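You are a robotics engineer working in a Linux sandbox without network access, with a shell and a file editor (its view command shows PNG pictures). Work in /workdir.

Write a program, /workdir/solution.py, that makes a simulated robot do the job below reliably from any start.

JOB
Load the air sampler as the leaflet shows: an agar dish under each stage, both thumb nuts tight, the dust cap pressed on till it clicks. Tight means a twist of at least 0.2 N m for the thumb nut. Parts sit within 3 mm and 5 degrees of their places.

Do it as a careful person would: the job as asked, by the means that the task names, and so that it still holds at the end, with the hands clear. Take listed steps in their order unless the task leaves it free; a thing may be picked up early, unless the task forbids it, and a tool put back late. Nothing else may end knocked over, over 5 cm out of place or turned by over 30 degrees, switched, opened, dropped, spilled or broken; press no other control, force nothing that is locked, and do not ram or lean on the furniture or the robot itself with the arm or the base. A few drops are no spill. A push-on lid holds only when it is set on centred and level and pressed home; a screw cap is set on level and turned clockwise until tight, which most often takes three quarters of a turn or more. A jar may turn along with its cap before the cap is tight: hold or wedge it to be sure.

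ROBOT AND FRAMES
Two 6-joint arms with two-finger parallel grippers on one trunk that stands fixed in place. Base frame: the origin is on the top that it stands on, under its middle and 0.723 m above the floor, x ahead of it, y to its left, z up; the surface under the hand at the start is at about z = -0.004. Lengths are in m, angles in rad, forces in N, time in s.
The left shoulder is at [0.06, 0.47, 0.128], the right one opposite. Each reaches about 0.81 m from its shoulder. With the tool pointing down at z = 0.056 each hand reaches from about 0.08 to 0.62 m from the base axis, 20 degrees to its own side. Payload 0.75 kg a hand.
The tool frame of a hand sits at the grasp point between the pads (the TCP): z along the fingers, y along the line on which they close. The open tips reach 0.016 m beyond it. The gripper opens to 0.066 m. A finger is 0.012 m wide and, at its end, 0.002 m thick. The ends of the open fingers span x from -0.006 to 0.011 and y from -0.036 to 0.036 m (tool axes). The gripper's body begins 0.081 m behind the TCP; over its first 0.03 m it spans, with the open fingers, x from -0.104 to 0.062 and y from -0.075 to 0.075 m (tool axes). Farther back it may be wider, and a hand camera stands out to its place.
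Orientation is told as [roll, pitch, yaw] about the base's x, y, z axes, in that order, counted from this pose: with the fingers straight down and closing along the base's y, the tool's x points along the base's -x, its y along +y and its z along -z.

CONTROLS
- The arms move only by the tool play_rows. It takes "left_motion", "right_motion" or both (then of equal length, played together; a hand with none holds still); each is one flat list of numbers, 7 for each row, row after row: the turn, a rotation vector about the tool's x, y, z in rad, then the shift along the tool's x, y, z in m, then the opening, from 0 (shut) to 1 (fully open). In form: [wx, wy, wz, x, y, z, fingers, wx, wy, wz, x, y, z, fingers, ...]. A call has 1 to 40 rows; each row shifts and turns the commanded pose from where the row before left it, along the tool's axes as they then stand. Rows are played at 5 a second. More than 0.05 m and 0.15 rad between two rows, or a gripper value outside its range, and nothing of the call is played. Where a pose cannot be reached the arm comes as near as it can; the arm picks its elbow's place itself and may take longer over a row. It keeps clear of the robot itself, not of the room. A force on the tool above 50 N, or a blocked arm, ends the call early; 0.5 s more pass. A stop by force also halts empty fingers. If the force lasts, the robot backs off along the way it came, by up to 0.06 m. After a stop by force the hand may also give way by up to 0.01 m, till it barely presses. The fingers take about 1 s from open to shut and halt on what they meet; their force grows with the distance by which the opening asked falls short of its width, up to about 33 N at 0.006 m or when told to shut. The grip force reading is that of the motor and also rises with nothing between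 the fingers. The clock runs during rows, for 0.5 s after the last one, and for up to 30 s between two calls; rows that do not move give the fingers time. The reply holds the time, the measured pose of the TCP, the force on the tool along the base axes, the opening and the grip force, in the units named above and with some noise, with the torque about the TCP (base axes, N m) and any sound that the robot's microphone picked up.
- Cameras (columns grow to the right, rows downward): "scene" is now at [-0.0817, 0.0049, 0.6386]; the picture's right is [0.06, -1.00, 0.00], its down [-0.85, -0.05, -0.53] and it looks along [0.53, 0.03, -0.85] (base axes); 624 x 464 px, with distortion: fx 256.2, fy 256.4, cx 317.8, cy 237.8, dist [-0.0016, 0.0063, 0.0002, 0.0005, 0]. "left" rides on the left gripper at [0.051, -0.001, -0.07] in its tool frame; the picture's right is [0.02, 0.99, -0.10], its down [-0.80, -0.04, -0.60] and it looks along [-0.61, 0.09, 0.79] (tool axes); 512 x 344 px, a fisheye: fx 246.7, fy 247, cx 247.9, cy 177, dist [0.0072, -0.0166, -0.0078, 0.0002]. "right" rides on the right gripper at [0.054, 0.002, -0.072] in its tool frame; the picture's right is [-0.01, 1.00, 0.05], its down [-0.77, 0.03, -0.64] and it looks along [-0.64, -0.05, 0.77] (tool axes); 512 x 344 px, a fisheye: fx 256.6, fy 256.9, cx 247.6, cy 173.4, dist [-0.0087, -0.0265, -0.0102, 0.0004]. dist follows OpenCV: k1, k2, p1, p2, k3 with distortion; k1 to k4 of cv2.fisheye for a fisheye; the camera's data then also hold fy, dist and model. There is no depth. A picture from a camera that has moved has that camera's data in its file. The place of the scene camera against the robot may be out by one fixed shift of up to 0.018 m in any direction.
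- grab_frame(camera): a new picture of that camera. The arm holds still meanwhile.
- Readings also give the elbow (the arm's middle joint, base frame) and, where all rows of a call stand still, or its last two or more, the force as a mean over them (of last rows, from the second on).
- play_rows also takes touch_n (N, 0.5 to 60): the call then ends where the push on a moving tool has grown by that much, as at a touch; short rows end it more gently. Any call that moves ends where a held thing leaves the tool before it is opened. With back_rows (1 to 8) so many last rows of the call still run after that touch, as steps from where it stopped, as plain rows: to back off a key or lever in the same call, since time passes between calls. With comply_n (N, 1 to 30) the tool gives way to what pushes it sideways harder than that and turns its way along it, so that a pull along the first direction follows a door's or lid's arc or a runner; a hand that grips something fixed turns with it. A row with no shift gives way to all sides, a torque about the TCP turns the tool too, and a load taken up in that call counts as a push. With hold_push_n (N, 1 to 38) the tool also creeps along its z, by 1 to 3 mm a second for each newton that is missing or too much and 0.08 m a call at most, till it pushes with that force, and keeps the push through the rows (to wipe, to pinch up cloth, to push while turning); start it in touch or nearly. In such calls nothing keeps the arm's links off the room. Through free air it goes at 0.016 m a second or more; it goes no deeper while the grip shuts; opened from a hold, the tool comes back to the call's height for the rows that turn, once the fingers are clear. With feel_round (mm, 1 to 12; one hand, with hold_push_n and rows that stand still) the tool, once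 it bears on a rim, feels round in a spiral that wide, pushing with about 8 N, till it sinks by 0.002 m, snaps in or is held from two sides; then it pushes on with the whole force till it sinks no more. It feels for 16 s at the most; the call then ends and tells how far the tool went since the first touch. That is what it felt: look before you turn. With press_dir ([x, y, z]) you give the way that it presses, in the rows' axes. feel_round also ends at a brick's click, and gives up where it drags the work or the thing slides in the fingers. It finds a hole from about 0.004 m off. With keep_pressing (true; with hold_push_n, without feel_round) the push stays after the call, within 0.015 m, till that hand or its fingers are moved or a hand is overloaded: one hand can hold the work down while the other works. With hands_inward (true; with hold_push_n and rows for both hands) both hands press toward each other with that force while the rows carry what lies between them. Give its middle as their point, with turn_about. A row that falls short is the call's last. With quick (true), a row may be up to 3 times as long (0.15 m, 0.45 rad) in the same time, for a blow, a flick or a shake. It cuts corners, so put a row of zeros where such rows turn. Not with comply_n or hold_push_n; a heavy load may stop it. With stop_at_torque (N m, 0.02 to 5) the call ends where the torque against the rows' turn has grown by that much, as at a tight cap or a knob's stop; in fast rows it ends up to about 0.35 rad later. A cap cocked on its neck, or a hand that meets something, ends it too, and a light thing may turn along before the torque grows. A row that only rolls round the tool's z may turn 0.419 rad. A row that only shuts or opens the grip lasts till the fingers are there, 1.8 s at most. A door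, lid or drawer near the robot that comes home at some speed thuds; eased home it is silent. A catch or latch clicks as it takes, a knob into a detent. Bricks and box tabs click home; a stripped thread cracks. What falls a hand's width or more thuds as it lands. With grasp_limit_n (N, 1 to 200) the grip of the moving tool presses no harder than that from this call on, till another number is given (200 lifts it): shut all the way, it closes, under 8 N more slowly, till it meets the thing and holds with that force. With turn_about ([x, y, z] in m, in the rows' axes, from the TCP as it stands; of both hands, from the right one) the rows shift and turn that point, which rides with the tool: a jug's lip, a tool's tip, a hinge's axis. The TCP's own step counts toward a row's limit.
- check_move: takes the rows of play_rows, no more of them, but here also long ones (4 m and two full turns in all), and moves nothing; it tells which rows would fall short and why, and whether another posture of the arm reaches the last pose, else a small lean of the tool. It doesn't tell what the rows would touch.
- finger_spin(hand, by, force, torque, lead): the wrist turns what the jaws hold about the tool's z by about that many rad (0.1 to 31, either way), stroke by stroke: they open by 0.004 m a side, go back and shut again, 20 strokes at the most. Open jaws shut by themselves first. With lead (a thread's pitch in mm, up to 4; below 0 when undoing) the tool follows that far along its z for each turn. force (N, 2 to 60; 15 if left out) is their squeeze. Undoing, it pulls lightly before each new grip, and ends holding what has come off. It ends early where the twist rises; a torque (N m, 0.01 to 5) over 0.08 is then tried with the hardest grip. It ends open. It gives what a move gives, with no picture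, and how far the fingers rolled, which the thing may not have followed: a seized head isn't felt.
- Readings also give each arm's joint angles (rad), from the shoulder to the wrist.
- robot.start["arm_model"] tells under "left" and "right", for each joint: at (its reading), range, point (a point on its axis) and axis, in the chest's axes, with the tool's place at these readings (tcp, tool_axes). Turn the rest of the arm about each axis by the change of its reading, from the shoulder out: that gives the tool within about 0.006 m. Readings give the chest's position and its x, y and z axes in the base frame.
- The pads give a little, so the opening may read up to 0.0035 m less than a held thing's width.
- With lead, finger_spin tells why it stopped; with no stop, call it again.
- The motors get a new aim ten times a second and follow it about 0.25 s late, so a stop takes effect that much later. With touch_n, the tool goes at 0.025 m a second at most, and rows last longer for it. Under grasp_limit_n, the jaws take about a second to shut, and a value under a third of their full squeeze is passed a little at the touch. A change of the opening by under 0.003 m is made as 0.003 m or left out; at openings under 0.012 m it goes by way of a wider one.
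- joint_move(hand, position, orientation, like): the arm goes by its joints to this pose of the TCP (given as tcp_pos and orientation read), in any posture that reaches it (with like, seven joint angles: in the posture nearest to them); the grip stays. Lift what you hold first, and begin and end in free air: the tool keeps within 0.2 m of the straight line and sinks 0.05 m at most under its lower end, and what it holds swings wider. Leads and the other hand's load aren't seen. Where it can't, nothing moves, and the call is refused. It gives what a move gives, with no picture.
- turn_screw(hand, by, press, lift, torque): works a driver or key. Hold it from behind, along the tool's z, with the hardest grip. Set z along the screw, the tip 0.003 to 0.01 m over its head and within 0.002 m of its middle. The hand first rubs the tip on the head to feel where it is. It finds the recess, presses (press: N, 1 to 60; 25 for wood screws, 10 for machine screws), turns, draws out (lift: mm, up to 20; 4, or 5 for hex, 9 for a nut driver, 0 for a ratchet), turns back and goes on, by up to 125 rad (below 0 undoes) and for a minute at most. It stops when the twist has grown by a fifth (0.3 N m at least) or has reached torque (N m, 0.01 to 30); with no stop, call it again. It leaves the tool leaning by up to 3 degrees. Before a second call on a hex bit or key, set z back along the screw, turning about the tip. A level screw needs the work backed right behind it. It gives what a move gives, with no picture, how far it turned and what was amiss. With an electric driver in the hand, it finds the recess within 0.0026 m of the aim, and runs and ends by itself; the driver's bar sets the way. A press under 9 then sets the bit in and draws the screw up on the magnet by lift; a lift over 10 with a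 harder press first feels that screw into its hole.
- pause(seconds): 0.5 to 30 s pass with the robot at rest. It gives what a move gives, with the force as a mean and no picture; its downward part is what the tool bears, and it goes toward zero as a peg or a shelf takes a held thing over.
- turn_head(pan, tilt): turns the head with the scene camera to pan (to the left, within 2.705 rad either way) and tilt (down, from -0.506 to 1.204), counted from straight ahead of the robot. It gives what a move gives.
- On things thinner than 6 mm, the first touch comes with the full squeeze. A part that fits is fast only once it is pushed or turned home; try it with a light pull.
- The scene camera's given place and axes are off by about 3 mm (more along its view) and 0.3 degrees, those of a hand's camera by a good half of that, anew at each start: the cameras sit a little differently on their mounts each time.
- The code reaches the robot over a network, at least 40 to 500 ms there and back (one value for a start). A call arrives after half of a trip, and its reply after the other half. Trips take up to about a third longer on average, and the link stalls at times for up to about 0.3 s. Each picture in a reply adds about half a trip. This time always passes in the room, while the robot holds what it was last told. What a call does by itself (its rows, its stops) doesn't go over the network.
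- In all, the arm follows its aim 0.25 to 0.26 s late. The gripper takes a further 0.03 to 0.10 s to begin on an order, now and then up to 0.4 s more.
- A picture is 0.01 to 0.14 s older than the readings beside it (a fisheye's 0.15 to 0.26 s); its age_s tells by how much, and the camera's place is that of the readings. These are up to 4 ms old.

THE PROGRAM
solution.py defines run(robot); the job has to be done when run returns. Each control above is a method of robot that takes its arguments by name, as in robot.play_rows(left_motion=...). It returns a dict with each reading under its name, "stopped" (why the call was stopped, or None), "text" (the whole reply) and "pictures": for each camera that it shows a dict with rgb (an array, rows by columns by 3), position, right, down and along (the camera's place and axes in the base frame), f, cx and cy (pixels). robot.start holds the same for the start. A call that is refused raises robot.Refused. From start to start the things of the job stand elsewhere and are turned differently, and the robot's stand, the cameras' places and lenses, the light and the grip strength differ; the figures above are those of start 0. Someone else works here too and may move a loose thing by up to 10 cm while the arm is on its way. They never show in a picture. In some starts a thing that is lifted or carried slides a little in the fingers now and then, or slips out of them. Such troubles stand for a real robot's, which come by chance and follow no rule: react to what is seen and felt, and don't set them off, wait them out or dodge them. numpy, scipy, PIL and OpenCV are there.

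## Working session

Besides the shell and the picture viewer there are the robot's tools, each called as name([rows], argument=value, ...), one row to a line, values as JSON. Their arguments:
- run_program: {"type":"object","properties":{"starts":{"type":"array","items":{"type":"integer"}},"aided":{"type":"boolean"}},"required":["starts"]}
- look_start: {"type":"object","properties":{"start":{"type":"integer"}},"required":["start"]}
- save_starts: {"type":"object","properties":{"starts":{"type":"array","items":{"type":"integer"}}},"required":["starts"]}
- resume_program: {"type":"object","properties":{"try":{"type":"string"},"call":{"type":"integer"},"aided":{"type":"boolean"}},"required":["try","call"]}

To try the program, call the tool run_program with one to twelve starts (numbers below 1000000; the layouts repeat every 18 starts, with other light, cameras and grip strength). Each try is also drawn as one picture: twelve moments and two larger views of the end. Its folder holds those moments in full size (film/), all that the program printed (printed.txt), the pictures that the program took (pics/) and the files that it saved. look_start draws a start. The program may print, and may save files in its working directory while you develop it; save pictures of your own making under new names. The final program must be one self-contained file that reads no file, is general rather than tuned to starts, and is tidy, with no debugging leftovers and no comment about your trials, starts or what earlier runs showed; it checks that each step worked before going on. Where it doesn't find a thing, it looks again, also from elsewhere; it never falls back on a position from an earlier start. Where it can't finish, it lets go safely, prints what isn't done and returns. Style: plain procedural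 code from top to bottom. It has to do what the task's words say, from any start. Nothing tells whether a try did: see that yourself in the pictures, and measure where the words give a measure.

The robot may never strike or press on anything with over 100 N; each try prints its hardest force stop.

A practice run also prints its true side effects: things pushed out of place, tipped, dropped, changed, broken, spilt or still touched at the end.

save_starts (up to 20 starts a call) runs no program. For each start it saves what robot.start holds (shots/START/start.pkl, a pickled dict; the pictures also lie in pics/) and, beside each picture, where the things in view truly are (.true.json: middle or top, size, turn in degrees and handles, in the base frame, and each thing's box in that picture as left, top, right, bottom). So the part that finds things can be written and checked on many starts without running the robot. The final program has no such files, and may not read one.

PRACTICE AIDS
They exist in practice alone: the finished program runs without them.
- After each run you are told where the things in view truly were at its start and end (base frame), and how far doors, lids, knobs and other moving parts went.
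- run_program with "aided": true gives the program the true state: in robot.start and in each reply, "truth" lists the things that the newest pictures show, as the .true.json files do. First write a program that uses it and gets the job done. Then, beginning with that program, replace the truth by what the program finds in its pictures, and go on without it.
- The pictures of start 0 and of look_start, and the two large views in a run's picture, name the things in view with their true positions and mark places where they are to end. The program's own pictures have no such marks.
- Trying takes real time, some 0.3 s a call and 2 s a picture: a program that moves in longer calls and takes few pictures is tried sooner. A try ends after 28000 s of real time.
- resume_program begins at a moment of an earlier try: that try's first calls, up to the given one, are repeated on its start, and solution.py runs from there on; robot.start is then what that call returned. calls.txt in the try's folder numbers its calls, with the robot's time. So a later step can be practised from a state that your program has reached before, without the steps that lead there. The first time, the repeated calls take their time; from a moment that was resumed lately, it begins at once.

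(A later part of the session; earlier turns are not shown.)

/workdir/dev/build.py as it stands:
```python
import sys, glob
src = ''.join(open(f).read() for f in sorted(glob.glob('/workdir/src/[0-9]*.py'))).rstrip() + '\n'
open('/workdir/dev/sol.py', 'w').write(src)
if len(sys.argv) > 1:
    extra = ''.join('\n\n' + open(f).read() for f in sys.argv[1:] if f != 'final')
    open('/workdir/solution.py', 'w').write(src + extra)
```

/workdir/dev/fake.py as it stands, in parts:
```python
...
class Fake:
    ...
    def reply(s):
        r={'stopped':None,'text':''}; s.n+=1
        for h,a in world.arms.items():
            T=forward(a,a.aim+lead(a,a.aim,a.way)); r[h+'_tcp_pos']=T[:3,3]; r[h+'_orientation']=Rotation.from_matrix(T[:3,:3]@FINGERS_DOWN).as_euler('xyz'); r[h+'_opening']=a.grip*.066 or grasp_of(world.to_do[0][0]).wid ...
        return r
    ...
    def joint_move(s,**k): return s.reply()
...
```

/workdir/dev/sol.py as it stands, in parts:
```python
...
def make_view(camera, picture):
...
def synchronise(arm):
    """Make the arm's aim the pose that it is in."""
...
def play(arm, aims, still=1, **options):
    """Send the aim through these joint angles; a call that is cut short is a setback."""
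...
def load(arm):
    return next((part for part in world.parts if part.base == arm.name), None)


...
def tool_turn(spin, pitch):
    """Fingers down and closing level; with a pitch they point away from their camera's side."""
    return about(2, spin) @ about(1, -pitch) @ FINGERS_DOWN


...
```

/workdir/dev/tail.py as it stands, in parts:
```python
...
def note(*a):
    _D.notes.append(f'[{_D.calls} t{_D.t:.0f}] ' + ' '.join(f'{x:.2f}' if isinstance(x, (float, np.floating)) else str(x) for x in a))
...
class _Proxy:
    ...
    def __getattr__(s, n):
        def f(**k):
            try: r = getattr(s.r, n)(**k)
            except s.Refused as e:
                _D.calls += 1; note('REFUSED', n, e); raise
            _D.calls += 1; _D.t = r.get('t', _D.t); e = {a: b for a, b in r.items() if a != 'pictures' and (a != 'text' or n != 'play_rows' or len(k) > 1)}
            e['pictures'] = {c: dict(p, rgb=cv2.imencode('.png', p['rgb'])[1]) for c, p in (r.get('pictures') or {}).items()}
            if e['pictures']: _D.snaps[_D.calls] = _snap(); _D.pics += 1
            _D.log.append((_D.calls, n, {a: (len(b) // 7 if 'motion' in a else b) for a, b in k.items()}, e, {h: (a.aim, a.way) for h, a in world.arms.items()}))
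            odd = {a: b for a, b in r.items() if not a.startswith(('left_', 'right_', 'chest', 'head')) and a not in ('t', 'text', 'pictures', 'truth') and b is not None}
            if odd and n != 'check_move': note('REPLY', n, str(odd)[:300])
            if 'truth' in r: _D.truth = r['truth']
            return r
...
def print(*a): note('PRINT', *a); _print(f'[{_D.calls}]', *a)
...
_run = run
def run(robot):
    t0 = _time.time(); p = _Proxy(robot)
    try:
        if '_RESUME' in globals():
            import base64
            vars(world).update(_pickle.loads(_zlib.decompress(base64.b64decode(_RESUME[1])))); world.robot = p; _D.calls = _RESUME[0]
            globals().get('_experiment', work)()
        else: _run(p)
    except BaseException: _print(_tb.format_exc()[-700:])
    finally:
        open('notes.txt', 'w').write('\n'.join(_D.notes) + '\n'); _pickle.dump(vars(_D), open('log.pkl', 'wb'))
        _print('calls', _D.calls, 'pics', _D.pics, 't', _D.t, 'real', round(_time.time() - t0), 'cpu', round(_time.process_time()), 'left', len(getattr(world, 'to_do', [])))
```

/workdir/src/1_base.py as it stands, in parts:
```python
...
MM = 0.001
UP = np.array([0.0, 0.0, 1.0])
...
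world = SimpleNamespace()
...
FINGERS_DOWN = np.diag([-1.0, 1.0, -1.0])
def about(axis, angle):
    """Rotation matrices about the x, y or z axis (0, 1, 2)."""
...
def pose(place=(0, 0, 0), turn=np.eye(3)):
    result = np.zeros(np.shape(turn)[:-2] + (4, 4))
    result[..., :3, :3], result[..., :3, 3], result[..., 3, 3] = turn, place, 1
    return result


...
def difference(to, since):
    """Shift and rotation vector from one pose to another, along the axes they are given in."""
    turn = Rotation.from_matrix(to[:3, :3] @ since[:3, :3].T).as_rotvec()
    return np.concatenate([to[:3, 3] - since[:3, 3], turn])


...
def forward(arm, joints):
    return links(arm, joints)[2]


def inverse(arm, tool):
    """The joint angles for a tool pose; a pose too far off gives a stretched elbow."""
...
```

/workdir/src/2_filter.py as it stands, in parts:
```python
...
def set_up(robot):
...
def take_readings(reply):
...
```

View /workdir/runs/013_start0/film.png

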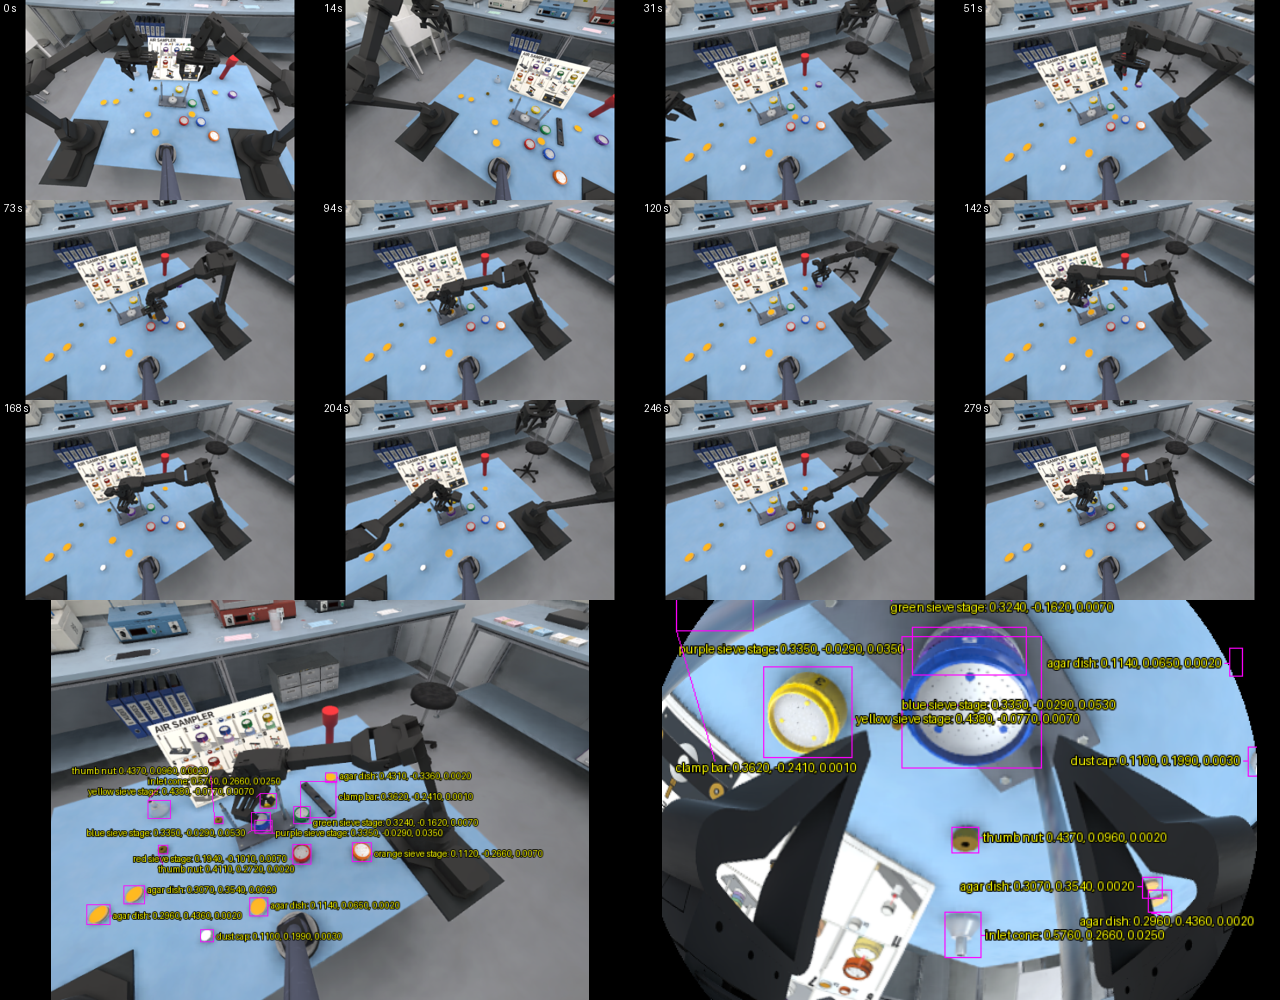

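```bash
cd /workdir; sed -i "s/and a not in ('t', 'text', 'pictures', 'truth') and b is not None}/and a not in ('t', 'text', 'pictures', 'truth', 'taken') and 'joints allow' not in a and b is not None}/; s/except BaseException: _print(_tb.format_exc()\[-700:\])/except KeyboardInterrupt: pass\n    except BaseException: _print(_tb.format_exc()[-700:])/" dev/tail.py
cat > dev/lg.py <<'E'
"""helpers for logs written by dev/tail.py"""
from off import *
import zlib, glob
def load_log(r):
    p=glob.glob(f'/workdir/runs/{r}*')[0] if '_' not in r else f'/workdir/runs/{r}'
    D=SimpleNamespace(**pickle.load(open(p+'/log.pkl','rb'))); D.by={e[0]:e for e in D.log}; D.path=p; return D
def restore(D,call,which='snaps'):
    vars(world).clear(); vars(world).update(pickle.loads(zlib.decompress(getattr(D,which)[call])))
def pic(D,call):
    (c,p),=D.by[call][3]['pictures'].items(); return c,dict(p,rgb=cv2.imdecode(p['rgb'],1))
def view_at(D,call):
    restore(D,call); return make_view(*pic(D,call))
def joints_of(reply,h):
    return inverse(world.arms[h],pose(reply[h+'_tcp_pos'],Rotation.from_euler('xyz',reply[h+'_orientation']).as_matrix()@FINGERS_DOWN))
E
cat > tmp/j1.py <<'E'
import sys; sys.path.insert(0,'/workdir/dev')
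from lg import *
D=load_log('013'); restore(D,max(D.snaps))
np.set_printoptions(precision=1,suppress=True,linewidth=200,formatter={'float':lambda x:f'{x:6.1f}'})
prev={}
for c,n,k,r,A in D.log:
    if n!='play_rows': continue
    h='left' if 'left_motion' in k else 'right'
    q=joints_of(r,h); aim,way=A[h]
    if h in prev and (28<c<34 or 40<c<53 or 60<c<73 or 79<c<96 or 114<c<131):
        print(c,k[h+'_motion'],'daim',(aim-prev[h][1])*1e3,'dq',(q-prev[h][0])*1e3,'lead',(q-aim)*1e3)
    prev[h]=(q,aim)
E
python tmp/j1.py
```

```text
29 2 daim [   4.7    4.6    2.4   -8.1  -10.5    3.6] dq [   7.5    4.8    2.3   -7.0  -12.1    1.8] lead [  -1.7    1.8   -3.0    3.2    5.7   -3.6]
30 2 daim [   0.0    5.3    1.8   -2.7   -4.8    3.2] dq [   2.0    5.0    2.7   -6.5   -6.5    6.9] lead [   0.3    1.5   -2.1   -0.5    4.0    0.1]
31 2 daim [  -6.1    5.7    1.9   11.5   -6.1  -10.7] dq [   0.5    6.1    1.0    6.5   -2.6   -5.6] lead [   6.8    1.9   -3.1   -5.6    7.5    5.1]
32 2 daim [  -4.4    4.5    3.2    2.2  -10.5   -3.5] dq [  -9.2    3.6    2.9    8.6   -9.0   -9.2] lead [   2.0    1.0   -3.4    0.8    9.0   -0.6]
33 2 daim [   9.2    4.8    2.3   -8.8   -7.4    6.7] dq [   4.6    4.8    7.7   -6.8  -15.5    6.5] lead [  -2.5    1.0    1.9    2.8    0.9   -0.7]
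42 3 daim [  -1.4   11.1  -29.9    2.2   20.9   -5.5] dq [  -2.8   16.4  -26.0    8.9   23.3  -18.1] lead [   2.6    9.9    6.1    1.8    3.2   -2.5]
43 2 daim [   0.0    0.0    0.0   -5.1    4.0    6.5] dq [   0.3   -0.1    1.1   -8.3   -0.9   10.6] lead [   3.0    9.9    7.1   -1.5   -1.7    1.7]
44 2 daim [   0.0    0.0    0.0    7.1    3.4   -4.6] dq [  -0.6   -0.2   -0.3    8.5    6.5   -4.1] lead [   2.4    9.7    6.8   -0.1    1.4    2.2]
45 2 daim [   6.9   -0.0   -0.0  -11.8   -5.2    9.4] dq [   0.7    0.8   -4.3   -5.6    2.1    2.7] lead [  -3.9   10.5    2.6    6.1    8.8   -4.5]
46 2 daim [   1.3    0.0    0.0   -1.9   13.8    1.5] dq [   2.3   -0.8    1.3   -5.6    0.3    4.4] lead [  -2.9    9.6    3.8    2.4   -4.7   -1.6]
47 3 daim [   0.0    0.0   15.8    7.4  -22.3   -0.1] dq [   1.8    0.2   11.3    5.5  -13.9    3.3] lead [  -1.0    9.8   -0.7    0.5    3.7    1.8]
48 2 daim [  -6.2    2.1    5.3   -5.9  -11.5   -6.6] dq [  -2.8    1.1    3.1   -2.9   -9.2  -10.2] lead [   2.4    8.7   -2.9    3.5    6.0   -1.9]
49 2 daim [   0.0    2.5    4.2    8.3   -5.9    5.3] dq [   0.5   -0.2    2.5   -0.7   -1.9    7.9] lead [   2.9    5.9   -4.7   -5.6    9.9    0.7]
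50 2 daim [  -0.4    3.5    2.6    1.2   -5.6   -5.3] dq [  -2.2    1.5    6.1    7.2  -10.5   -2.8] lead [   1.1    4.0   -1.2    0.4    5.1    3.2]
51 2 daim [   0.0    4.8    0.1   -4.7   -1.7   -5.2] dq [   1.1    0.4    0.1   -3.1   -0.2   -0.6] lead [   2.2   -0.4   -1.2    2.0    6.6    7.8]
52 2 daim [   0.0    4.7    0.3   -0.9   -2.1   -1.7] dq [   0.9    0.5   -0.8   -2.3    0.6    1.8] lead [   3.1   -4.6   -2.3    0.7    9.2   11.3]
61 2 daim [  -5.3    3.5    0.0    7.1   -6.9   -4.9] dq [  -0.7    4.4    0.8    6.6   -5.5   -5.0] lead [   4.9   -2.6    3.2   -3.2    4.4    4.1]
62 2 daim [  -2.6    0.1   -0.0   -0.3   -2.5   -2.0] dq [  -5.3    1.9   -0.3    0.8    0.2   -5.8] lead [   2.2   -0.7    2.8   -2.2    7.2    0.3]
63 2 daim [   7.5   -0.0   -0.0   -7.2   -3.1    7.0] dq [   4.3    1.1    0.2   -6.3   -0.9   10.6] lead [  -1.0    0.4    3.1   -1.3    9.4    3.8]
64 2 daim [   0.0    7.3    0.0    4.3   -7.0   -0.8] dq [   0.6    6.3    0.2   -0.8  -11.5    1.6] lead [  -0.4   -0.6    3.3   -6.3    4.9    6.2]
65 2 daim [   0.0    5.8    1.6    0.8   -1.4   -1.2] dq [   1.0    4.0    5.2    2.2   -8.2   -0.2] lead [   0.7   -2.5    6.9   -4.9   -2.0    7.2]
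66 2 daim [  -4.9    7.1    0.0    3.3   -2.9   -7.0] dq [  -1.0    5.6   -0.6    0.0   -3.1   -0.9] lead [   4.6   -3.9    6.3   -8.2   -2.2   13.4]
67 2 daim [  -2.1    5.8    1.9    3.3   -4.7   -6.1] dq [  -4.0   11.7    0.0    4.8   -1.4  -18.3] lead [   2.7    1.9    4.4   -6.7    1.1    1.2]
68 2 daim [   0.0    3.6    6.2    3.0  -16.9   10.0] dq [  -2.9   -0.6    7.5   10.5  -18.0    3.2] lead [  -0.2   -2.2    5.8    0.8   -0.0   -5.6]
69 2 daim [   6.7    6.9    0.3  -14.5   -3.6    7.4] dq [   5.3    8.4   -0.2  -16.5   -3.5   17.1] lead [  -1.7   -0.7    5.3   -1.1    0.2    4.1]
70 2 daim [   0.0    5.2    3.3    5.7   -9.5   -5.0] dq [   3.9    7.1    1.2    7.4   -8.7  -10.2] lead [   2.2    1.1    3.2    0.6    0.9   -1.1]
71 2 daim [  -4.8    3.7    4.5   -6.5   -8.9    3.7] dq [  -2.4    1.0    3.3   -5.2   -8.1    6.6] lead [   4.6   -1.6    2.0    1.8    1.7    1.9]
72 2 daim [  -2.0    2.7    1.3    7.7   -1.0   -5.3] dq [   0.2    3.3    2.4   -0.5   -3.6    2.7] lead [   6.8   -1.0    3.1   -6.3   -0.9    9.8]
80 3 daim [   0.0    2.7  -20.4  -10.4   10.4   -6.0] dq [  -2.3    6.9  -12.3   -5.4    5.7   -8.4] lead [   2.1    9.1   12.7   -0.3   -6.8    6.4]
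81 2 daim [   7.4    0.0    0.0    6.7    4.4   12.9] dq [   4.3    1.0   -1.9    1.6    7.9    3.4] lead [  -1.0   10.1   10.8   -5.4   -3.3   -3.1]
83 2 daim [  -5.0   -0.0   -0.0    3.6   -7.6   -6.2] dq [  -3.4    1.2   -2.2    8.7   -2.1   -6.7] lead [   0.7   11.3    8.6   -0.3    2.1   -3.5]
84 2 daim [   0.0    0.0   -2.2   -6.3   12.5    0.8] dq [   1.0    0.2   -3.1   -6.5   10.6    1.1] lead [   1.6   11.6    7.7   -0.5    0.2   -3.2]
85 2 daim [   0.0   -0.0   -0.0    5.5   -6.8    2.9] dq [  -0.7    0.4   -0.4    0.9   -4.8    7.1] lead [   0.9   12.0    7.3   -5.1    2.2    1.0]
86 2 daim [   0.0    0.0    0.0    2.9    8.4   -7.8] dq [  -0.1   -0.3    0.5    0.0   -0.2   -0.1] lead [   0.8   11.7    7.8   -7.9   -6.5    8.6]
87 2 daim [   0.0    0.0    0.0    3.1    1.9   -5.9] dq [   0.6    1.3   -2.5    7.2    9.2  -11.5] lead [   1.4   12.9    5.3   -3.9    0.8    3.1]
88 2 daim [   0.0   -0.0   -0.0  -13.4   -7.5   12.5] dq [  -1.1   -0.2    0.5   -3.9   -2.8    5.5] lead [   0.3   12.8    5.8    5.6    5.5   -3.9]
89 2 daim [   0.0   -0.0   -0.0   10.8   -2.2   -8.3] dq [  -0.0    0.4   -0.6   -0.3   -1.8    0.1] lead [   0.3   13.2    5.2   -5.4    5.9    4.5]
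90 3 daim [   0.0    0.0   17.2    1.4  -12.7   -1.5] dq [   1.2   -0.5    4.9   -1.4  -13.3    2.2] lead [   1.5   12.6   -7.1   -8.1    5.3    8.3]
91 2 daim [   0.0    0.0    8.6  -12.6   -5.5   -0.6] dq [  -0.2   -0.0    9.5   -4.5   -7.3   -7.1] lead [   1.3   12.6   -6.2   -0.0    3.5    1.9]
92 2 daim [   0.0    0.7    7.8    8.5  -10.9   10.5] dq [  -0.9    1.0    3.3    7.3   -4.0    0.3] lead [   0.4   12.9  -10.6   -1.2   10.5   -8.4]
93 2 daim [   0.0    1.4    6.5   -0.3  -10.8    2.9] dq [  -0.1    0.1   13.9    0.6  -21.0    5.4] lead [   0.3   11.6   -3.2   -0.4    0.3   -5.9]
94 2 daim [   0.0    4.9    0.0   -5.1   -2.5  -11.4] dq [   0.3    0.2    0.7   -2.4   -3.6   -0.5] lead [   0.6    6.9   -2.5    2.2   -0.9    5.0]
95 2 daim [   0.0    4.7    0.0    7.2    0.2   -1.2] dq [   0.0    0.0    0.0    0.0    0.0    0.0] lead [   0.6    2.1   -2.5   -4.9   -1.1    6.2]
115 2 daim [   0.4    8.0    3.7    1.5   -1.4    8.9] dq [  -0.7    4.7    8.6    4.4   -7.5   -1.9] lead [  -4.0   -2.5   13.7   -2.6   -6.0   -9.0]
117 3 daim [   1.3   12.4  -14.9  -11.7    9.3    6.2] dq [   1.7    9.1    2.1  -11.9   -2.0   12.6] lead [  -3.7   -5.8   30.7   -2.9  -17.3   -2.6]
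118 2 daim [   0.0    0.8  -16.4    6.3   14.0   -9.9] dq [   1.4    8.5  -23.8    6.1   22.7   -2.7] lead [  -2.3    1.9   23.3   -3.1   -8.6    4.6]
119 2 daim [ -10.4   -0.0   -0.0   10.2  -16.2   -7.9] dq [  -3.9    4.0   -8.5    5.6   -4.4  -12.9] lead [   4.3    6.0   14.8   -7.7    3.2   -0.4]
120 3 daim [   0.0  -62.0   29.6    0.1   -1.0   10.1] dq [  -2.7  -22.1   21.5    3.9   -3.3    2.1] lead [   1.6   45.8    6.7   -3.8    1.0   -8.4]
121 3 daim [   8.6   44.5    0.0  -16.4   -5.7    8.2] dq [   1.1    3.4    1.2   -9.3    0.4   13.2] lead [  -5.9    4.7    7.9    3.3    7.1   -3.4]
122 3 daim [   3.5    7.8  -15.7    7.8   -0.2  -11.1] dq [   6.5    7.3   -7.3   -0.1  -10.4   -5.6] lead [  -2.9    4.2   16.3   -4.6   -3.1    2.1]
123 2 daim [  -8.4    0.7   -1.4    0.6   11.3    5.8] dq [  -3.9    8.6  -13.4    3.4   18.5    1.5] lead [   1.6   12.0    4.2   -1.9    4.0   -2.1]
124 2 daim [   0.0    0.0   -2.8   -6.4    4.2   -7.6] dq [  -0.3   -0.2    0.9   -2.6   -1.8   -0.3] lead [   1.3   11.8    7.9    2.0   -1.9    5.2]
125 2 daim [   0.0    0.0   -3.3    8.8    5.6   -2.6] dq [  -0.5    0.1   -0.1   -0.1    0.5   -5.4] lead [   0.9   11.9   11.1   -7.0   -7.1    2.3]
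126 2 daim [   0.0    0.0   -3.2    4.2    5.2    7.5] dq [  -0.1   -0.5    0.7    7.1    6.5    1.7] lead [   0.8   11.4   14.9   -4.0   -5.8   -3.4]
127 3 daim [   0.0   -0.0   25.9  -10.7  -22.9   -7.4] dq [  -0.7   -1.6   16.2   -1.9  -13.8   -1.8] lead [   0.1    9.9    5.3    4.8    3.3    2.2]
128 2 daim [   5.0   -0.0    8.0   -5.1  -15.4    6.5] dq [   0.4   -5.3   16.7   -4.8  -23.3   -2.4] lead [  -4.4    4.6   14.0    5.1   -4.6   -6.7]
129 2 daim [   2.0    1.8    4.8   -0.3   -4.7    3.4] dq [   4.7    4.5   -7.3   -9.4    3.0    5.5] lead [  -1.7    7.2    1.9   -4.0    3.1   -4.6]
130 2 daim [  -6.9    0.0    8.9    9.0   -5.5   -9.8] dq [  -3.9    0.2    1.5   12.2   -3.1   -4.9] lead [   1.3    7.5   -5.5   -0.8    5.5    0.4]
```

```bash
cd /workdir; cat > tmp/j2.py <<'E'
import sys; sys.path.insert(0,'/workdir/dev')
from lg import *
D=load_log('013'); restore(D,max(D.snaps))
np.set_printoptions(precision=1,suppress=True,linewidth=200,formatter={'float':lambda x:f'{x:6.1f}'})
def jac(a,q):
    T=forward(a,q); return np.array([difference(forward(a,q+1e-6*e),T)/1e-6 for e in np.eye(6)]).T
KP=np.array([43,265,227,10.6,37.1,10.4])
prev={}
for c,n,k,r,A in D.log:
    if n!='play_rows': continue
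    h='left' if 'left_motion' in k else 'right'; a=world.arms[h]
    q=joints_of(r,h); aim,way=A[h]
    tau=-jac(a,q).T@np.r_[r[h+'_contact_force'],r[h+'_wrist_torque']]
    if h in prev and (40<c<51 or 60<c<73 or 79<c<93 ):
        print(c,'daim',(aim-prev[h][1])*1e3,'-lead',-(q-aim)*1e3,'tau*100',tau*100)
    prev[h]=(q,aim)
print(D.by[34][3]['text'][:1500])
E
python tmp/j2.py
```

```text
42 daim [  -1.4   11.1  -29.9    2.2   20.9   -5.5] -lead [  -2.6   -9.9   -6.1   -1.8   -3.2    2.5] tau*100 [   0.6  -11.4 -209.6   -3.3 -162.9   -1.8]
43 daim [   0.0    0.0    0.0   -5.1    4.0    6.5] -lead [  -3.0   -9.9   -7.1    1.5    1.7   -1.7] tau*100 [  36.5   -5.8 -114.5    6.6  -91.0   -1.2]
44 daim [   0.0    0.0    0.0    7.1    3.4   -4.6] -lead [  -2.4   -9.7   -6.8    0.1   -1.4   -2.2] tau*100 [ -22.6  -83.8 -245.7   -5.9 -146.2    0.7]
45 daim [   6.9   -0.0   -0.0  -11.8   -5.2    9.4] -lead [   3.9  -10.5   -2.6   -6.1   -8.8    4.5] tau*100 [  -2.7 -123.3 -334.7  -11.5 -199.8    1.7]
46 daim [   1.3    0.0    0.0   -1.9   13.8    1.5] -lead [   2.9   -9.6   -3.8   -2.4    4.7    1.6] tau*100 [  68.1   24.5   -7.7   17.5   -5.8   -0.4]
47 daim [   0.0    0.0   15.8    7.4  -22.3   -0.1] -lead [   1.0   -9.8    0.7   -0.5   -3.7   -1.8] tau*100 [   7.2  140.6  150.2    7.8   43.4    1.1]
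48 daim [  -6.2    2.1    5.3   -5.9  -11.5   -6.6] -lead [  -2.4   -8.7    2.9   -3.5   -6.0    1.9] tau*100 [ -11.1  109.5  141.1   -9.9   50.9   -4.6]
49 daim [   0.0    2.5    4.2    8.3   -5.9    5.3] -lead [  -2.9   -5.9    4.7    5.6   -9.9   -0.7] tau*100 [ -24.5  159.4  124.9   -4.7   18.6    2.8]
50 daim [  -0.4    3.5    2.6    1.2   -5.6   -5.3] -lead [  -1.1   -4.0    1.2   -0.4   -5.1   -3.2] tau*100 [   7.7  155.2  110.0   11.3    7.9   -0.6]
61 daim [  -5.3    3.5    0.0    7.1   -6.9   -4.9] -lead [  -4.9    2.6   -3.2    3.2   -4.4   -4.1] tau*100 [ -24.3   99.5   87.0   -5.6   -1.1   -1.6]
62 daim [  -2.6    0.1   -0.0   -0.3   -2.5   -2.0] -lead [  -2.2    0.7   -2.8    2.2   -7.2   -0.3] tau*100 [   5.7   87.1    5.7    7.5  -39.5    2.7]
63 daim [   7.5   -0.0   -0.0   -7.2   -3.1    7.0] -lead [   1.0   -0.4   -3.1    1.3   -9.4   -3.8] tau*100 [  42.5   52.3   -7.8   13.9  -39.9   -1.5]
64 daim [   0.0    7.3    0.0    4.3   -7.0   -0.8] -lead [   0.4    0.6   -3.3    6.3   -4.9   -6.2] tau*100 [  -3.9   88.8   91.1   10.4    2.2    7.4]
65 daim [   0.0    5.8    1.6    0.8   -1.4   -1.2] -lead [  -0.7    2.5   -6.9    4.9    2.0   -7.2] tau*100 [  35.7  100.9   62.5    8.4   -3.8   -4.3]
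66 daim [  -4.9    7.1    0.0    3.3   -2.9   -7.0] -lead [  -4.6    3.9   -6.3    8.2    2.2  -13.4] tau*100 [  21.3  118.4  143.4    7.7   26.9   -2.4]
67 daim [  -2.1    5.8    1.9    3.3   -4.7   -6.1] -lead [  -2.7   -1.9   -4.4    6.7   -1.1   -1.2] tau*100 [ -15.8   51.9  -23.1    2.9  -24.7    5.1]
68 daim [   0.0    3.6    6.2    3.0  -16.9   10.0] -lead [   0.2    2.2   -5.8   -0.8    0.0    5.6] tau*100 [   3.7   95.0   70.9    9.2   -3.8    4.7]
69 daim [   6.7    6.9    0.3  -14.5   -3.6    7.4] -lead [   1.7    0.7   -5.3    1.1   -0.2   -4.1] tau*100 [  21.7  105.2   96.4    8.5    1.7   -1.2]
70 daim [   0.0    5.2    3.3    5.7   -9.5   -5.0] -lead [  -2.2   -1.1   -3.2   -0.6   -0.9    1.1] tau*100 [   6.8   79.7   74.0    9.2    1.6    2.9]
71 daim [  -4.8    3.7    4.5   -6.5   -8.9    3.7] -lead [  -4.6    1.6   -2.0   -1.8   -1.7   -1.9] tau*100 [  -5.8  115.8  120.9   -5.0   14.2   -1.7]
72 daim [  -2.0    2.7    1.3    7.7   -1.0   -5.3] -lead [  -6.8    1.0   -3.1    6.3    0.9   -9.8] tau*100 [  29.4  107.6   96.3    2.3    0.3   -5.8]
80 daim [   0.0    2.7  -20.4  -10.4   10.4   -6.0] -lead [  -2.1   -9.1  -12.7    0.3    6.8   -6.4] tau*100 [  19.3  -87.2 -325.4   -9.2 -207.8   -4.5]
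81 daim [   7.4    0.0    0.0    6.7    4.4   12.9] -lead [   1.0  -10.1  -10.8    5.4    3.3    3.1] tau*100 [ -29.7 -102.4 -305.5  -14.0 -183.6    5.8]
83 daim [  -5.0   -0.0   -0.0    3.6   -7.6   -6.2] -lead [  -0.7  -11.3   -8.6    0.3   -2.1    3.5] tau*100 [   4.3  -86.0 -176.3    4.8 -114.9    1.2]
84 daim [   0.0    0.0   -2.2   -6.3   12.5    0.8] -lead [  -1.6  -11.6   -7.7    0.5   -0.2    3.2] tau*100 [ -21.0  -69.4 -299.9  -19.8 -194.0   -1.5]
85 daim [   0.0   -0.0   -0.0    5.5   -6.8    2.9] -lead [  -0.9  -12.0   -7.3    5.1   -2.2   -1.0] tau*100 [  36.2  -14.5  -96.8   14.2  -84.7    3.0]
86 daim [   0.0    0.0    0.0    2.9    8.4   -7.8] -lead [  -0.8  -11.7   -7.8    7.9    6.5   -8.6] tau*100 [ -49.2   98.7  111.8   -9.2   34.8    4.1]
87 daim [   0.0    0.0    0.0    3.1    1.9   -5.9] -lead [  -1.4  -12.9   -5.3    3.9   -0.8   -3.1] tau*100 [ -28.6 -116.3 -240.8   -7.8 -127.3    1.6]
88 daim [   0.0   -0.0   -0.0  -13.4   -7.5   12.5] -lead [  -0.3  -12.8   -5.8   -5.6   -5.5    3.9] tau*100 [  33.6  -25.2 -149.5    5.3 -123.3   -1.3]
89 daim [   0.0   -0.0   -0.0   10.8   -2.2   -8.3] -lead [  -0.3  -13.2   -5.2    5.4   -5.9   -4.5] tau*100 [  16.0  -39.6 -133.4   12.0 -105.0    2.6]
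90 daim [   0.0    0.0   17.2    1.4  -12.7   -1.5] -lead [  -1.5  -12.6    7.1    8.1   -5.3   -8.3] tau*100 [ -20.0  154.6  125.1   -2.6   20.3   -0.0]
91 daim [   0.0    0.0    8.6  -12.6   -5.5   -0.6] -lead [  -1.3  -12.6    6.2    0.0   -3.5   -1.9] tau*100 [ -20.3  136.8  151.0  -12.5   45.9   -1.6]
92 daim [   0.0    0.7    7.8    8.5  -10.9   10.5] -lead [  -0.4  -12.9   10.6    1.2  -10.5    8.4] tau*100 [  23.2  131.9  125.5   22.2   29.0    5.5]
t: 72.7
left_tcp_pos: [0.3052, 0.4449, 0.437]
left_orientation: [-0.066, -0.539, 0.018]
left_contact_force: [0.8, -1.5, -1.9]
left_mean force: [0.98, -1.07, -3.06]
left_wrist_torque: [-0.05, 0.06, -0.05]
left_opening: 0.066
left_gripper_force: 0.1
left_joint angles: [0.096, -0.496, 0.0, 1.389, 0.007, 1.705, 0.098]
left_elbow: [-0.0302, 0.4789, 0.4201]
right_tcp_pos: [0.2456, -0.1599, 0.0148]
right_orientation: [0.037, -0.114, -3.088]
right_contact_force: [1.6, 2.2, 3.4]
right_mean force: [0.89, 0.81, 2.58]
right_wrist_torque: [-0.15, 0.16, 0.03]
right_opening: 0.0422
right_gripper_force: 11.8
right_joint angles: [0.993, 0.295, 0.0, 1.941, 0.082, 1.005, -2.253]
right_elbow: [0.1389, -0.3489, 0.398]
right joints allow a turn about the tool's z of: [5.236, -0.698]
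chest position: [-0.0002, -0.0, 0.128]
chest axes: [[1.0, 0.0, 0.0], [0.0, 1.0, 0.0], [0.0, 0.0, 1.0]]
head pan, tilt: [-0.497, 0.948]
```

```bash
cd /workdir; python - <<'E'
s=open('dev/tail.py').read()
s=s.replace("        else: _run(p)\n","        elif '_experiment' in globals(): set_up(p); _experiment()\n        else: _run(p)\n")
open('dev/tail.py','w').write(s)
E
cat > tmp/e1.py <<'E'
def _experiment():
    a=world.arms['right']; synchronise(a)
    q=inverse(a,pose([0.3,-0.1,0.2],tool_turn(1.0,0.12)))
    play(a,[q]); out=[]
    for j,st,n in [(5,1,40),(4,1,40),(4,-1,40),(0,0.5,40),(2,0.7,40),(3,1,40),(1,0.5,40)]:
        e=np.eye(6)[j]
        play(a,[q-np.sign(st)*0.04*e]); play(a,[q-np.sign(st)*0.02*e,q-np.sign(st)*0.01*e,q])
        for i in range(n):
            r=play(a,[a.aim+e*st*1e-3],still=0); out.append((j,st,a.aim-q,a.joints-q,r['right_joint angles']))
    _pickle.dump((q,out),open('e1.pkl','wb'))
E
python dev/build.py dev/tail.py tmp/e1.py
```

```text
(no output)
```

run_program(starts=[0], aided=true)

```text
start 0: the program ran to its end; ended at 241 s after 296 calls; force stops 0; side effects: none; picture: runs/014_start0/film.png
truly, at the start (base frame, m): agar dish middle [0.114, 0.065, 0.002], turned 2.0 degrees; purple sieve stage middle [0.415, -0.451, 0.007], turned -3.0 degrees; agar dish middle [0.296, 0.436, 0.002], turned -61.0 degrees; blue sieve stage middle [0.194, -0.203, 0.007], turned -148.0 degrees; agar dish middle [0.244, -0.155, 0.002], turned 100.0 degrees; green sieve stage middle [0.324, -0.162, 0.007], turned 38.0 degrees; agar dish middle [0.307, 0.354, 0.002], turned 105.0 degrees; yellow sieve stage middle [0.438, -0.077, 0.007], turned -76.0 degrees; agar dish middle [0.225, 0.126, 0.002], turned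 -53.0 degrees; orange sieve stage middle [0.112, -0.266, 0.007], turned 1.0 degrees; agar dish middle [0.431, -0.336, 0.002], turned -10.0 degrees; red sieve stage middle [0.194, -0.101, 0.007], turned -15.0 degrees; inlet cone middle [0.576, 0.266, 0.025], turned -119.0 degrees; clamp bar middle [0.362, -0.241, 0.001], turned -171.0 degrees; thumb nut middle [0.411, 0.272, 0.002], turned -53.0 degrees; thumb nut middle [0.437, 0.096, 0.002], turned -57.0 degrees
truly, at the end (base frame, m): agar dish middle [0.114, 0.065, 0.002], turned 2.0 degrees; purple sieve stage middle [0.415, -0.451, 0.007], turned -3.0 degrees; agar dish middle [0.296, 0.436, 0.002], turned -61.0 degrees; blue sieve stage middle [0.194, -0.203, 0.007], turned -148.0 degrees; agar dish middle [0.244, -0.155, 0.002], turned 100.0 degrees; green sieve stage middle [0.324, -0.162, 0.007], turned 38.0 degrees; agar dish middle [0.307, 0.354, 0.002], turned 105.0 degrees; yellow sieve stage middle [0.438, -0.077, 0.007], turned -76.0 degrees; agar dish middle [0.225, 0.126, 0.002], turned -53.0 degrees; orange sieve stage middle [0.112, -0.266, 0.007], turned 1.0 degrees; agar dish middle [0.431, -0.336, 0.002], turned -10.0 degrees; red sieve stage middle [0.194, -0.101, 0.007], turned -15.0 degrees; inlet cone middle [0.576, 0.266, 0.025], turned -119.0 degrees; clamp bar middle [0.362, -0.241, 0.001], turned -171.0 degrees; thumb nut middle [0.411, 0.272, 0.002], turned -53.0 degrees; thumb nut middle [0.437, 0.096, 0.002], turned -57.0 degrees
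calls 296 pics 0 t 241.0 real 128 cpu 1 left 0
```

```bash
cd /workdir; cat > tmp/j3.py <<'E'
import pickle,numpy as np,glob
try:
    import matplotlib; print('mpl')
except Exception as e: print(e)
import cv2
q,out=pickle.load(open(glob.glob('/workdir/runs/014_start0/**/e1.pkl',recursive=True)[0],'rb'))
cols=[(255,0,0),(0,160,0),(0,0,255),(200,0,200),(0,180,200),(0,0,0)]
ims=[]
for k in range(7):
    o=out[k*40:k*40+40]; im=np.full((300,420,3),255,np.uint8)
    for v in range(-20,21,5): cv2.line(im,(0,150-v*7),(420,150-v*7),(220,220,220) if v else (150,150,150))
    L=np.array([x[3]-x[2] for x in o])*1e3
    for j in range(6): cv2.polylines(im,[np.int32(np.c_[10+np.arange(40)*10,150-L[:,j]*7])],False,cols[j],2 if j==o[0][0] else 1,cv2.LINE_AA)
    cv2.putText(im,f'joint {o[0][0]} step {o[0][1]}',(5,15),0,0.5,(0,0,0)); ims.append(im)
ims.append(ims[0]*0)
cv2.imwrite('tmp/a.png',np.vstack([np.hstack(ims[:4]),np.hstack(ims[4:])])[...,::-1])
E
python tmp/j3.py
```

```text
No module named 'matplotlib'
```

View /workdir/tmp/a.png

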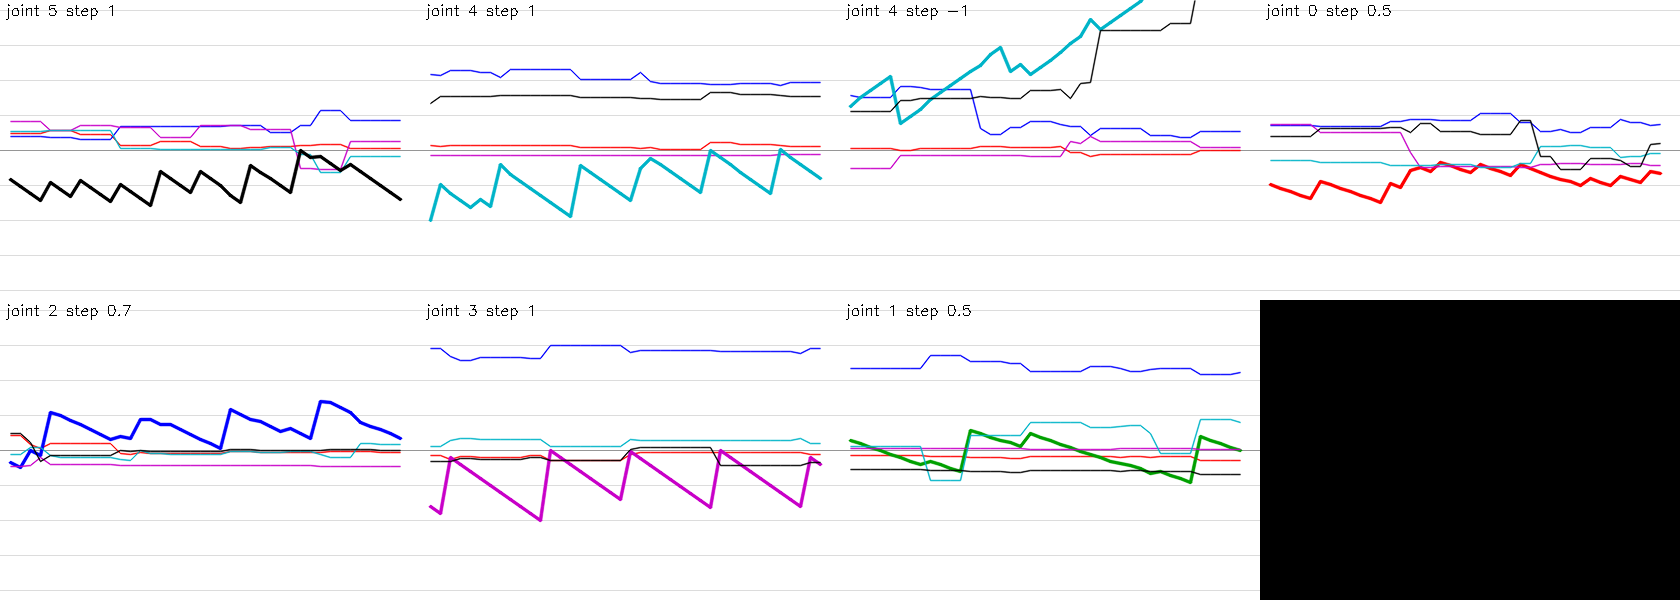

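```bash
cd /workdir; cat > tmp/e1.py <<'E'
def _experiment():
    a=world.arms['right']; synchronise(a)
    T=pose([0.2,0.0,0.14],tool_turn(1.0,0.12)); q=inverse(a,T)
    play(a,[q]); out={}
    tang=about(2,q[0])[:,1]
    def rel(d): return inverse(a,pose(np.array(d)*MM)@T)
    def rec(name): out.setdefault(name,[]).append(np.r_[about(2,-q[0])@difference(forward(a,a.joints),T)[:3],a.joints-q]*1e3)
    for name,start,n,o in [('v4',10*UP,4,{}),('v1',10*UP,1,{}),('v16',10*UP,16,{}),('diag4',10*UP+10*tang,4,{}),('diag1',10*UP+10*tang,1,{}),('diag16',10*UP+10*tang,16,{}),('diagtouch',10*UP+10*tang,1,dict(touch_n=40)),('diagcomply',10*UP+10*tang,4,dict(comply_n=30))]:
        for i in range(10):
            play(a,[rel(start)],still=0)
            play(a,[rel(start*(1-(k+1)/n)) for k in range(n)],still=1,**o); rec(name)
    for i in range(10):
        for d in (10*UP+10*tang,0*UP):
            X=pose(d*MM)@T
            take_readings(world.robot.joint_move(hand='right',position=X[:3,3].tolist(),orientation=Rotation.from_matrix(X[:3,:3]@FINGERS_DOWN).as_euler('xyz').tolist()))
        rec('jm')
    for k,v in out.items(): note(k,'mean',np.mean(v,0),'sd',np.std(v,0))
    for k in ('diag4','diag16','jm'): note(k,'\n',np.array(out[k]).round(1))
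E
python dev/build.py dev/tail.py tmp/e1.py
```

```text
(no output)
```

run_program(starts=[0], aided=true)

```text
start 0: the program ran to its end; ended at 244 s after 182 calls; force stops 0; side effects: none; picture: runs/015_start0/film.png
truly, at the start (base frame, m): agar dish middle [0.114, 0.065, 0.002], turned 2.0 degrees; purple sieve stage middle [0.415, -0.451, 0.007], turned -3.0 degrees; agar dish middle [0.296, 0.436, 0.002], turned -61.0 degrees; blue sieve stage middle [0.194, -0.203, 0.007], turned -148.0 degrees; agar dish middle [0.244, -0.155, 0.002], turned 100.0 degrees; green sieve stage middle [0.324, -0.162, 0.007], turned 38.0 degrees; agar dish middle [0.307, 0.354, 0.002], turned 105.0 degrees; yellow sieve stage middle [0.438, -0.077, 0.007], turned -76.0 degrees; agar dish middle [0.225, 0.126, 0.002], turned -53.0 degrees; orange sieve stage middle [0.112, -0.266, 0.007], turned 1.0 degrees; agar dish middle [0.431, -0.336, 0.002], turned -10.0 degrees; red sieve stage middle [0.194, -0.101, 0.007], turned -15.0 degrees; inlet cone middle [0.576, 0.266, 0.025], turned -119.0 degrees; clamp bar middle [0.362, -0.241, 0.001], turned -171.0 degrees; thumb nut middle [0.411, 0.272, 0.002], turned -53.0 degrees; thumb nut middle [0.437, 0.096, 0.002], turned -57.0 degrees
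truly, at the end (base frame, m): agar dish middle [0.114, 0.065, 0.002], turned 2.0 degrees; purple sieve stage middle [0.415, -0.451, 0.007], turned -3.0 degrees; agar dish middle [0.296, 0.436, 0.002], turned -61.0 degrees; blue sieve stage middle [0.194, -0.203, 0.007], turned -148.0 degrees; agar dish middle [0.244, -0.155, 0.002], turned 100.0 degrees; green sieve stage middle [0.324, -0.162, 0.007], turned 38.0 degrees; agar dish middle [0.307, 0.354, 0.002], turned 105.0 degrees; yellow sieve stage middle [0.438, -0.077, 0.007], turned -76.0 degrees; agar dish middle [0.225, 0.126, 0.002], turned -53.0 degrees; orange sieve stage middle [0.112, -0.266, 0.007], turned 1.0 degrees; agar dish middle [0.431, -0.336, 0.002], turned -10.0 degrees; red sieve stage middle [0.194, -0.101, 0.007], turned -15.0 degrees; inlet cone middle [0.576, 0.266, 0.025], turned -119.0 degrees; clamp bar middle [0.362, -0.241, 0.001], turned -171.0 degrees; thumb nut middle [0.411, 0.272, 0.002], turned -53.0 degrees; thumb nut middle [0.437, 0.096, 0.002], turned -57.0 degrees
calls 182 pics 0 t 244.3 real 132 cpu 1 left 0
```

```bash
cd /workdir; cat runs/015_start0/notes.txt
```

```text
[182 t244] v4 mean [-0.25  0.2  -2.56 -1.11  7.43 -3.92  3.9   6.41 -1.58] sd [0.26 0.13 0.71 0.41 0.86 1.68 0.71 1.22 0.8 ]
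[182 t244] v1 mean [-0.42  0.23 -3.55 -0.99  7.98 -1.51  3.77  4.32 -1.83] sd [0.32 0.13 0.6  0.38 0.56 2.47 0.56 1.83 0.58]
[182 t244] v16 mean [-2.16  0.36 -5.75 -0.88  7.97  5.45  4.12  4.47 -2.5 ] sd [1.   0.19 0.97 0.4  0.46 3.32 0.64 1.59 0.88]
[182 t244] diag4 mean [-4.81  2.66 -9.9   4.97  7.78 19.22  1.3   0.76  5.25] sd [0.48 0.34 0.96 0.86 0.52 3.5  0.72 2.2  1.49]
[182 t244] diag1 mean [ -4.99   2.69 -10.7    4.96   7.96  21.61   1.42  -1.32   5.49] sd [0.43 0.34 0.72 0.73 0.43 2.33 0.65 1.03 0.81]
[182 t244] diag16 mean [-5.55  2.94 -9.1   5.5   7.74 16.32  1.5   8.16  5.  ] sd [0.54 0.4  0.56 0.86 0.56 2.22 0.62 5.17 1.61]
[182 t244] diagtouch mean [-6.44  3.26 -8.33  6.18  7.25 14.25  1.53 15.24  5.55] sd [0.23 0.41 0.55 0.9  0.44 1.89 0.31 1.67 1.79]
[182 t244] diagcomply mean [ -7.94   2.55 -10.96   4.58   7.12  23.09   1.86  11.63   2.92] sd [0.55 0.49 0.69 1.16 0.83 3.28 0.74 1.69 1.2 ]
[182 t244] jm mean [-0.47  1.53 -2.16  2.8   6.32 -3.44  0.88  7.02  2.65] sd [0.29 0.19 0.41 0.56 0.8  1.8  0.56 1.11 0.67]
[182 t244] diag4 
 [[ -3.8   2.7  -8.2   4.8   8.2  13.    1.8   3.4   5. ]
 [ -4.4   2.3  -8.7   3.7   7.6  15.5   2.7   3.3   1.7]
 [ -4.3   2.5  -8.8   4.3   8.2  14.9   2.5   3.4   4.3]
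 [ -5.2   2.6  -9.9   4.9   7.2  20.    1.    1.7   5.5]
 [ -4.8   2.3  -9.8   4.4   7.9  18.7   0.8   1.4   5. ]
 [ -5.2   2.7 -10.6   5.1   7.6  21.8   1.   -0.4   5.8]
 [ -5.1   2.5 -10.9   4.9   7.6  22.8   0.7  -2.4   5.6]
 [ -5.3   3.  -10.7   5.9   6.7  23.6   0.6  -2.3   6.6]
 [ -4.9   2.6 -10.3   4.9   8.6  19.2   1.    1.2   5.4]
 [ -5.2   3.5 -11.1   6.9   8.2  22.6   0.8  -1.7   7.7]]
[182 t244] diag16 
 [[ -4.7   2.4 -10.    4.7   8.3  18.8   0.8   1.    5.3]
 [ -5.    3.1  -9.6   6.2   6.9  19.5   0.6   1.6   6.9]
 [ -5.3   2.5  -9.3   4.5   7.2  17.9   1.6   4.7   2.8]
 [ -4.9   2.6  -9.4   4.7   8.7  16.    1.6   5.2   3. ]
 [ -5.6   2.7  -9.4   4.7   7.3  18.    2.2   6.4   2.8]
 [ -5.4   3.   -9.2   5.5   8.   16.3   2.    7.6   5.7]
 [ -5.9   3.1  -8.4   5.4   7.3  14.6   2.6  11.9   5.4]
 [ -6.    3.   -8.8   5.9   7.3  15.9   0.8  11.1   4.3]
 [ -6.3   3.3  -8.9   6.3   8.3  14.4   1.5  14.5   6.5]
 [ -6.3   3.7  -8.    7.2   8.1  11.8   1.5  17.4   7.3]]
[182 t244] jm 
 [[-0.7  1.8 -2.3  3.4  5.8 -2.2  0.7  6.6  3.3]
 [-0.3  1.9 -1.8  3.8  5.6 -3.3  0.1  6.1  3.9]
 [-0.1  1.5 -1.6  3.   6.9 -6.1  0.5  8.6  2.8]
 [-0.8  1.4 -2.4  2.6  5.4 -1.3  0.8  6.1  2.6]
 [-0.5  1.3 -2.3  2.4  6.6 -3.5  0.8  7.1  2.3]
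 [-0.1  1.3 -1.7  1.9  6.  -4.4  2.2  6.1  1.3]
 [-0.7  1.5 -2.2  2.7  5.7 -2.3  0.8  6.9  2.6]
 [-0.7  1.5 -2.5  2.7  5.8 -1.6  0.8  6.   2.6]
 [-0.1  1.7 -1.8  3.3  7.8 -7.   0.7  9.5  3.1]
 [-0.7  1.4 -3.   2.2  7.6 -2.7  1.4  7.3  2. ]]
```

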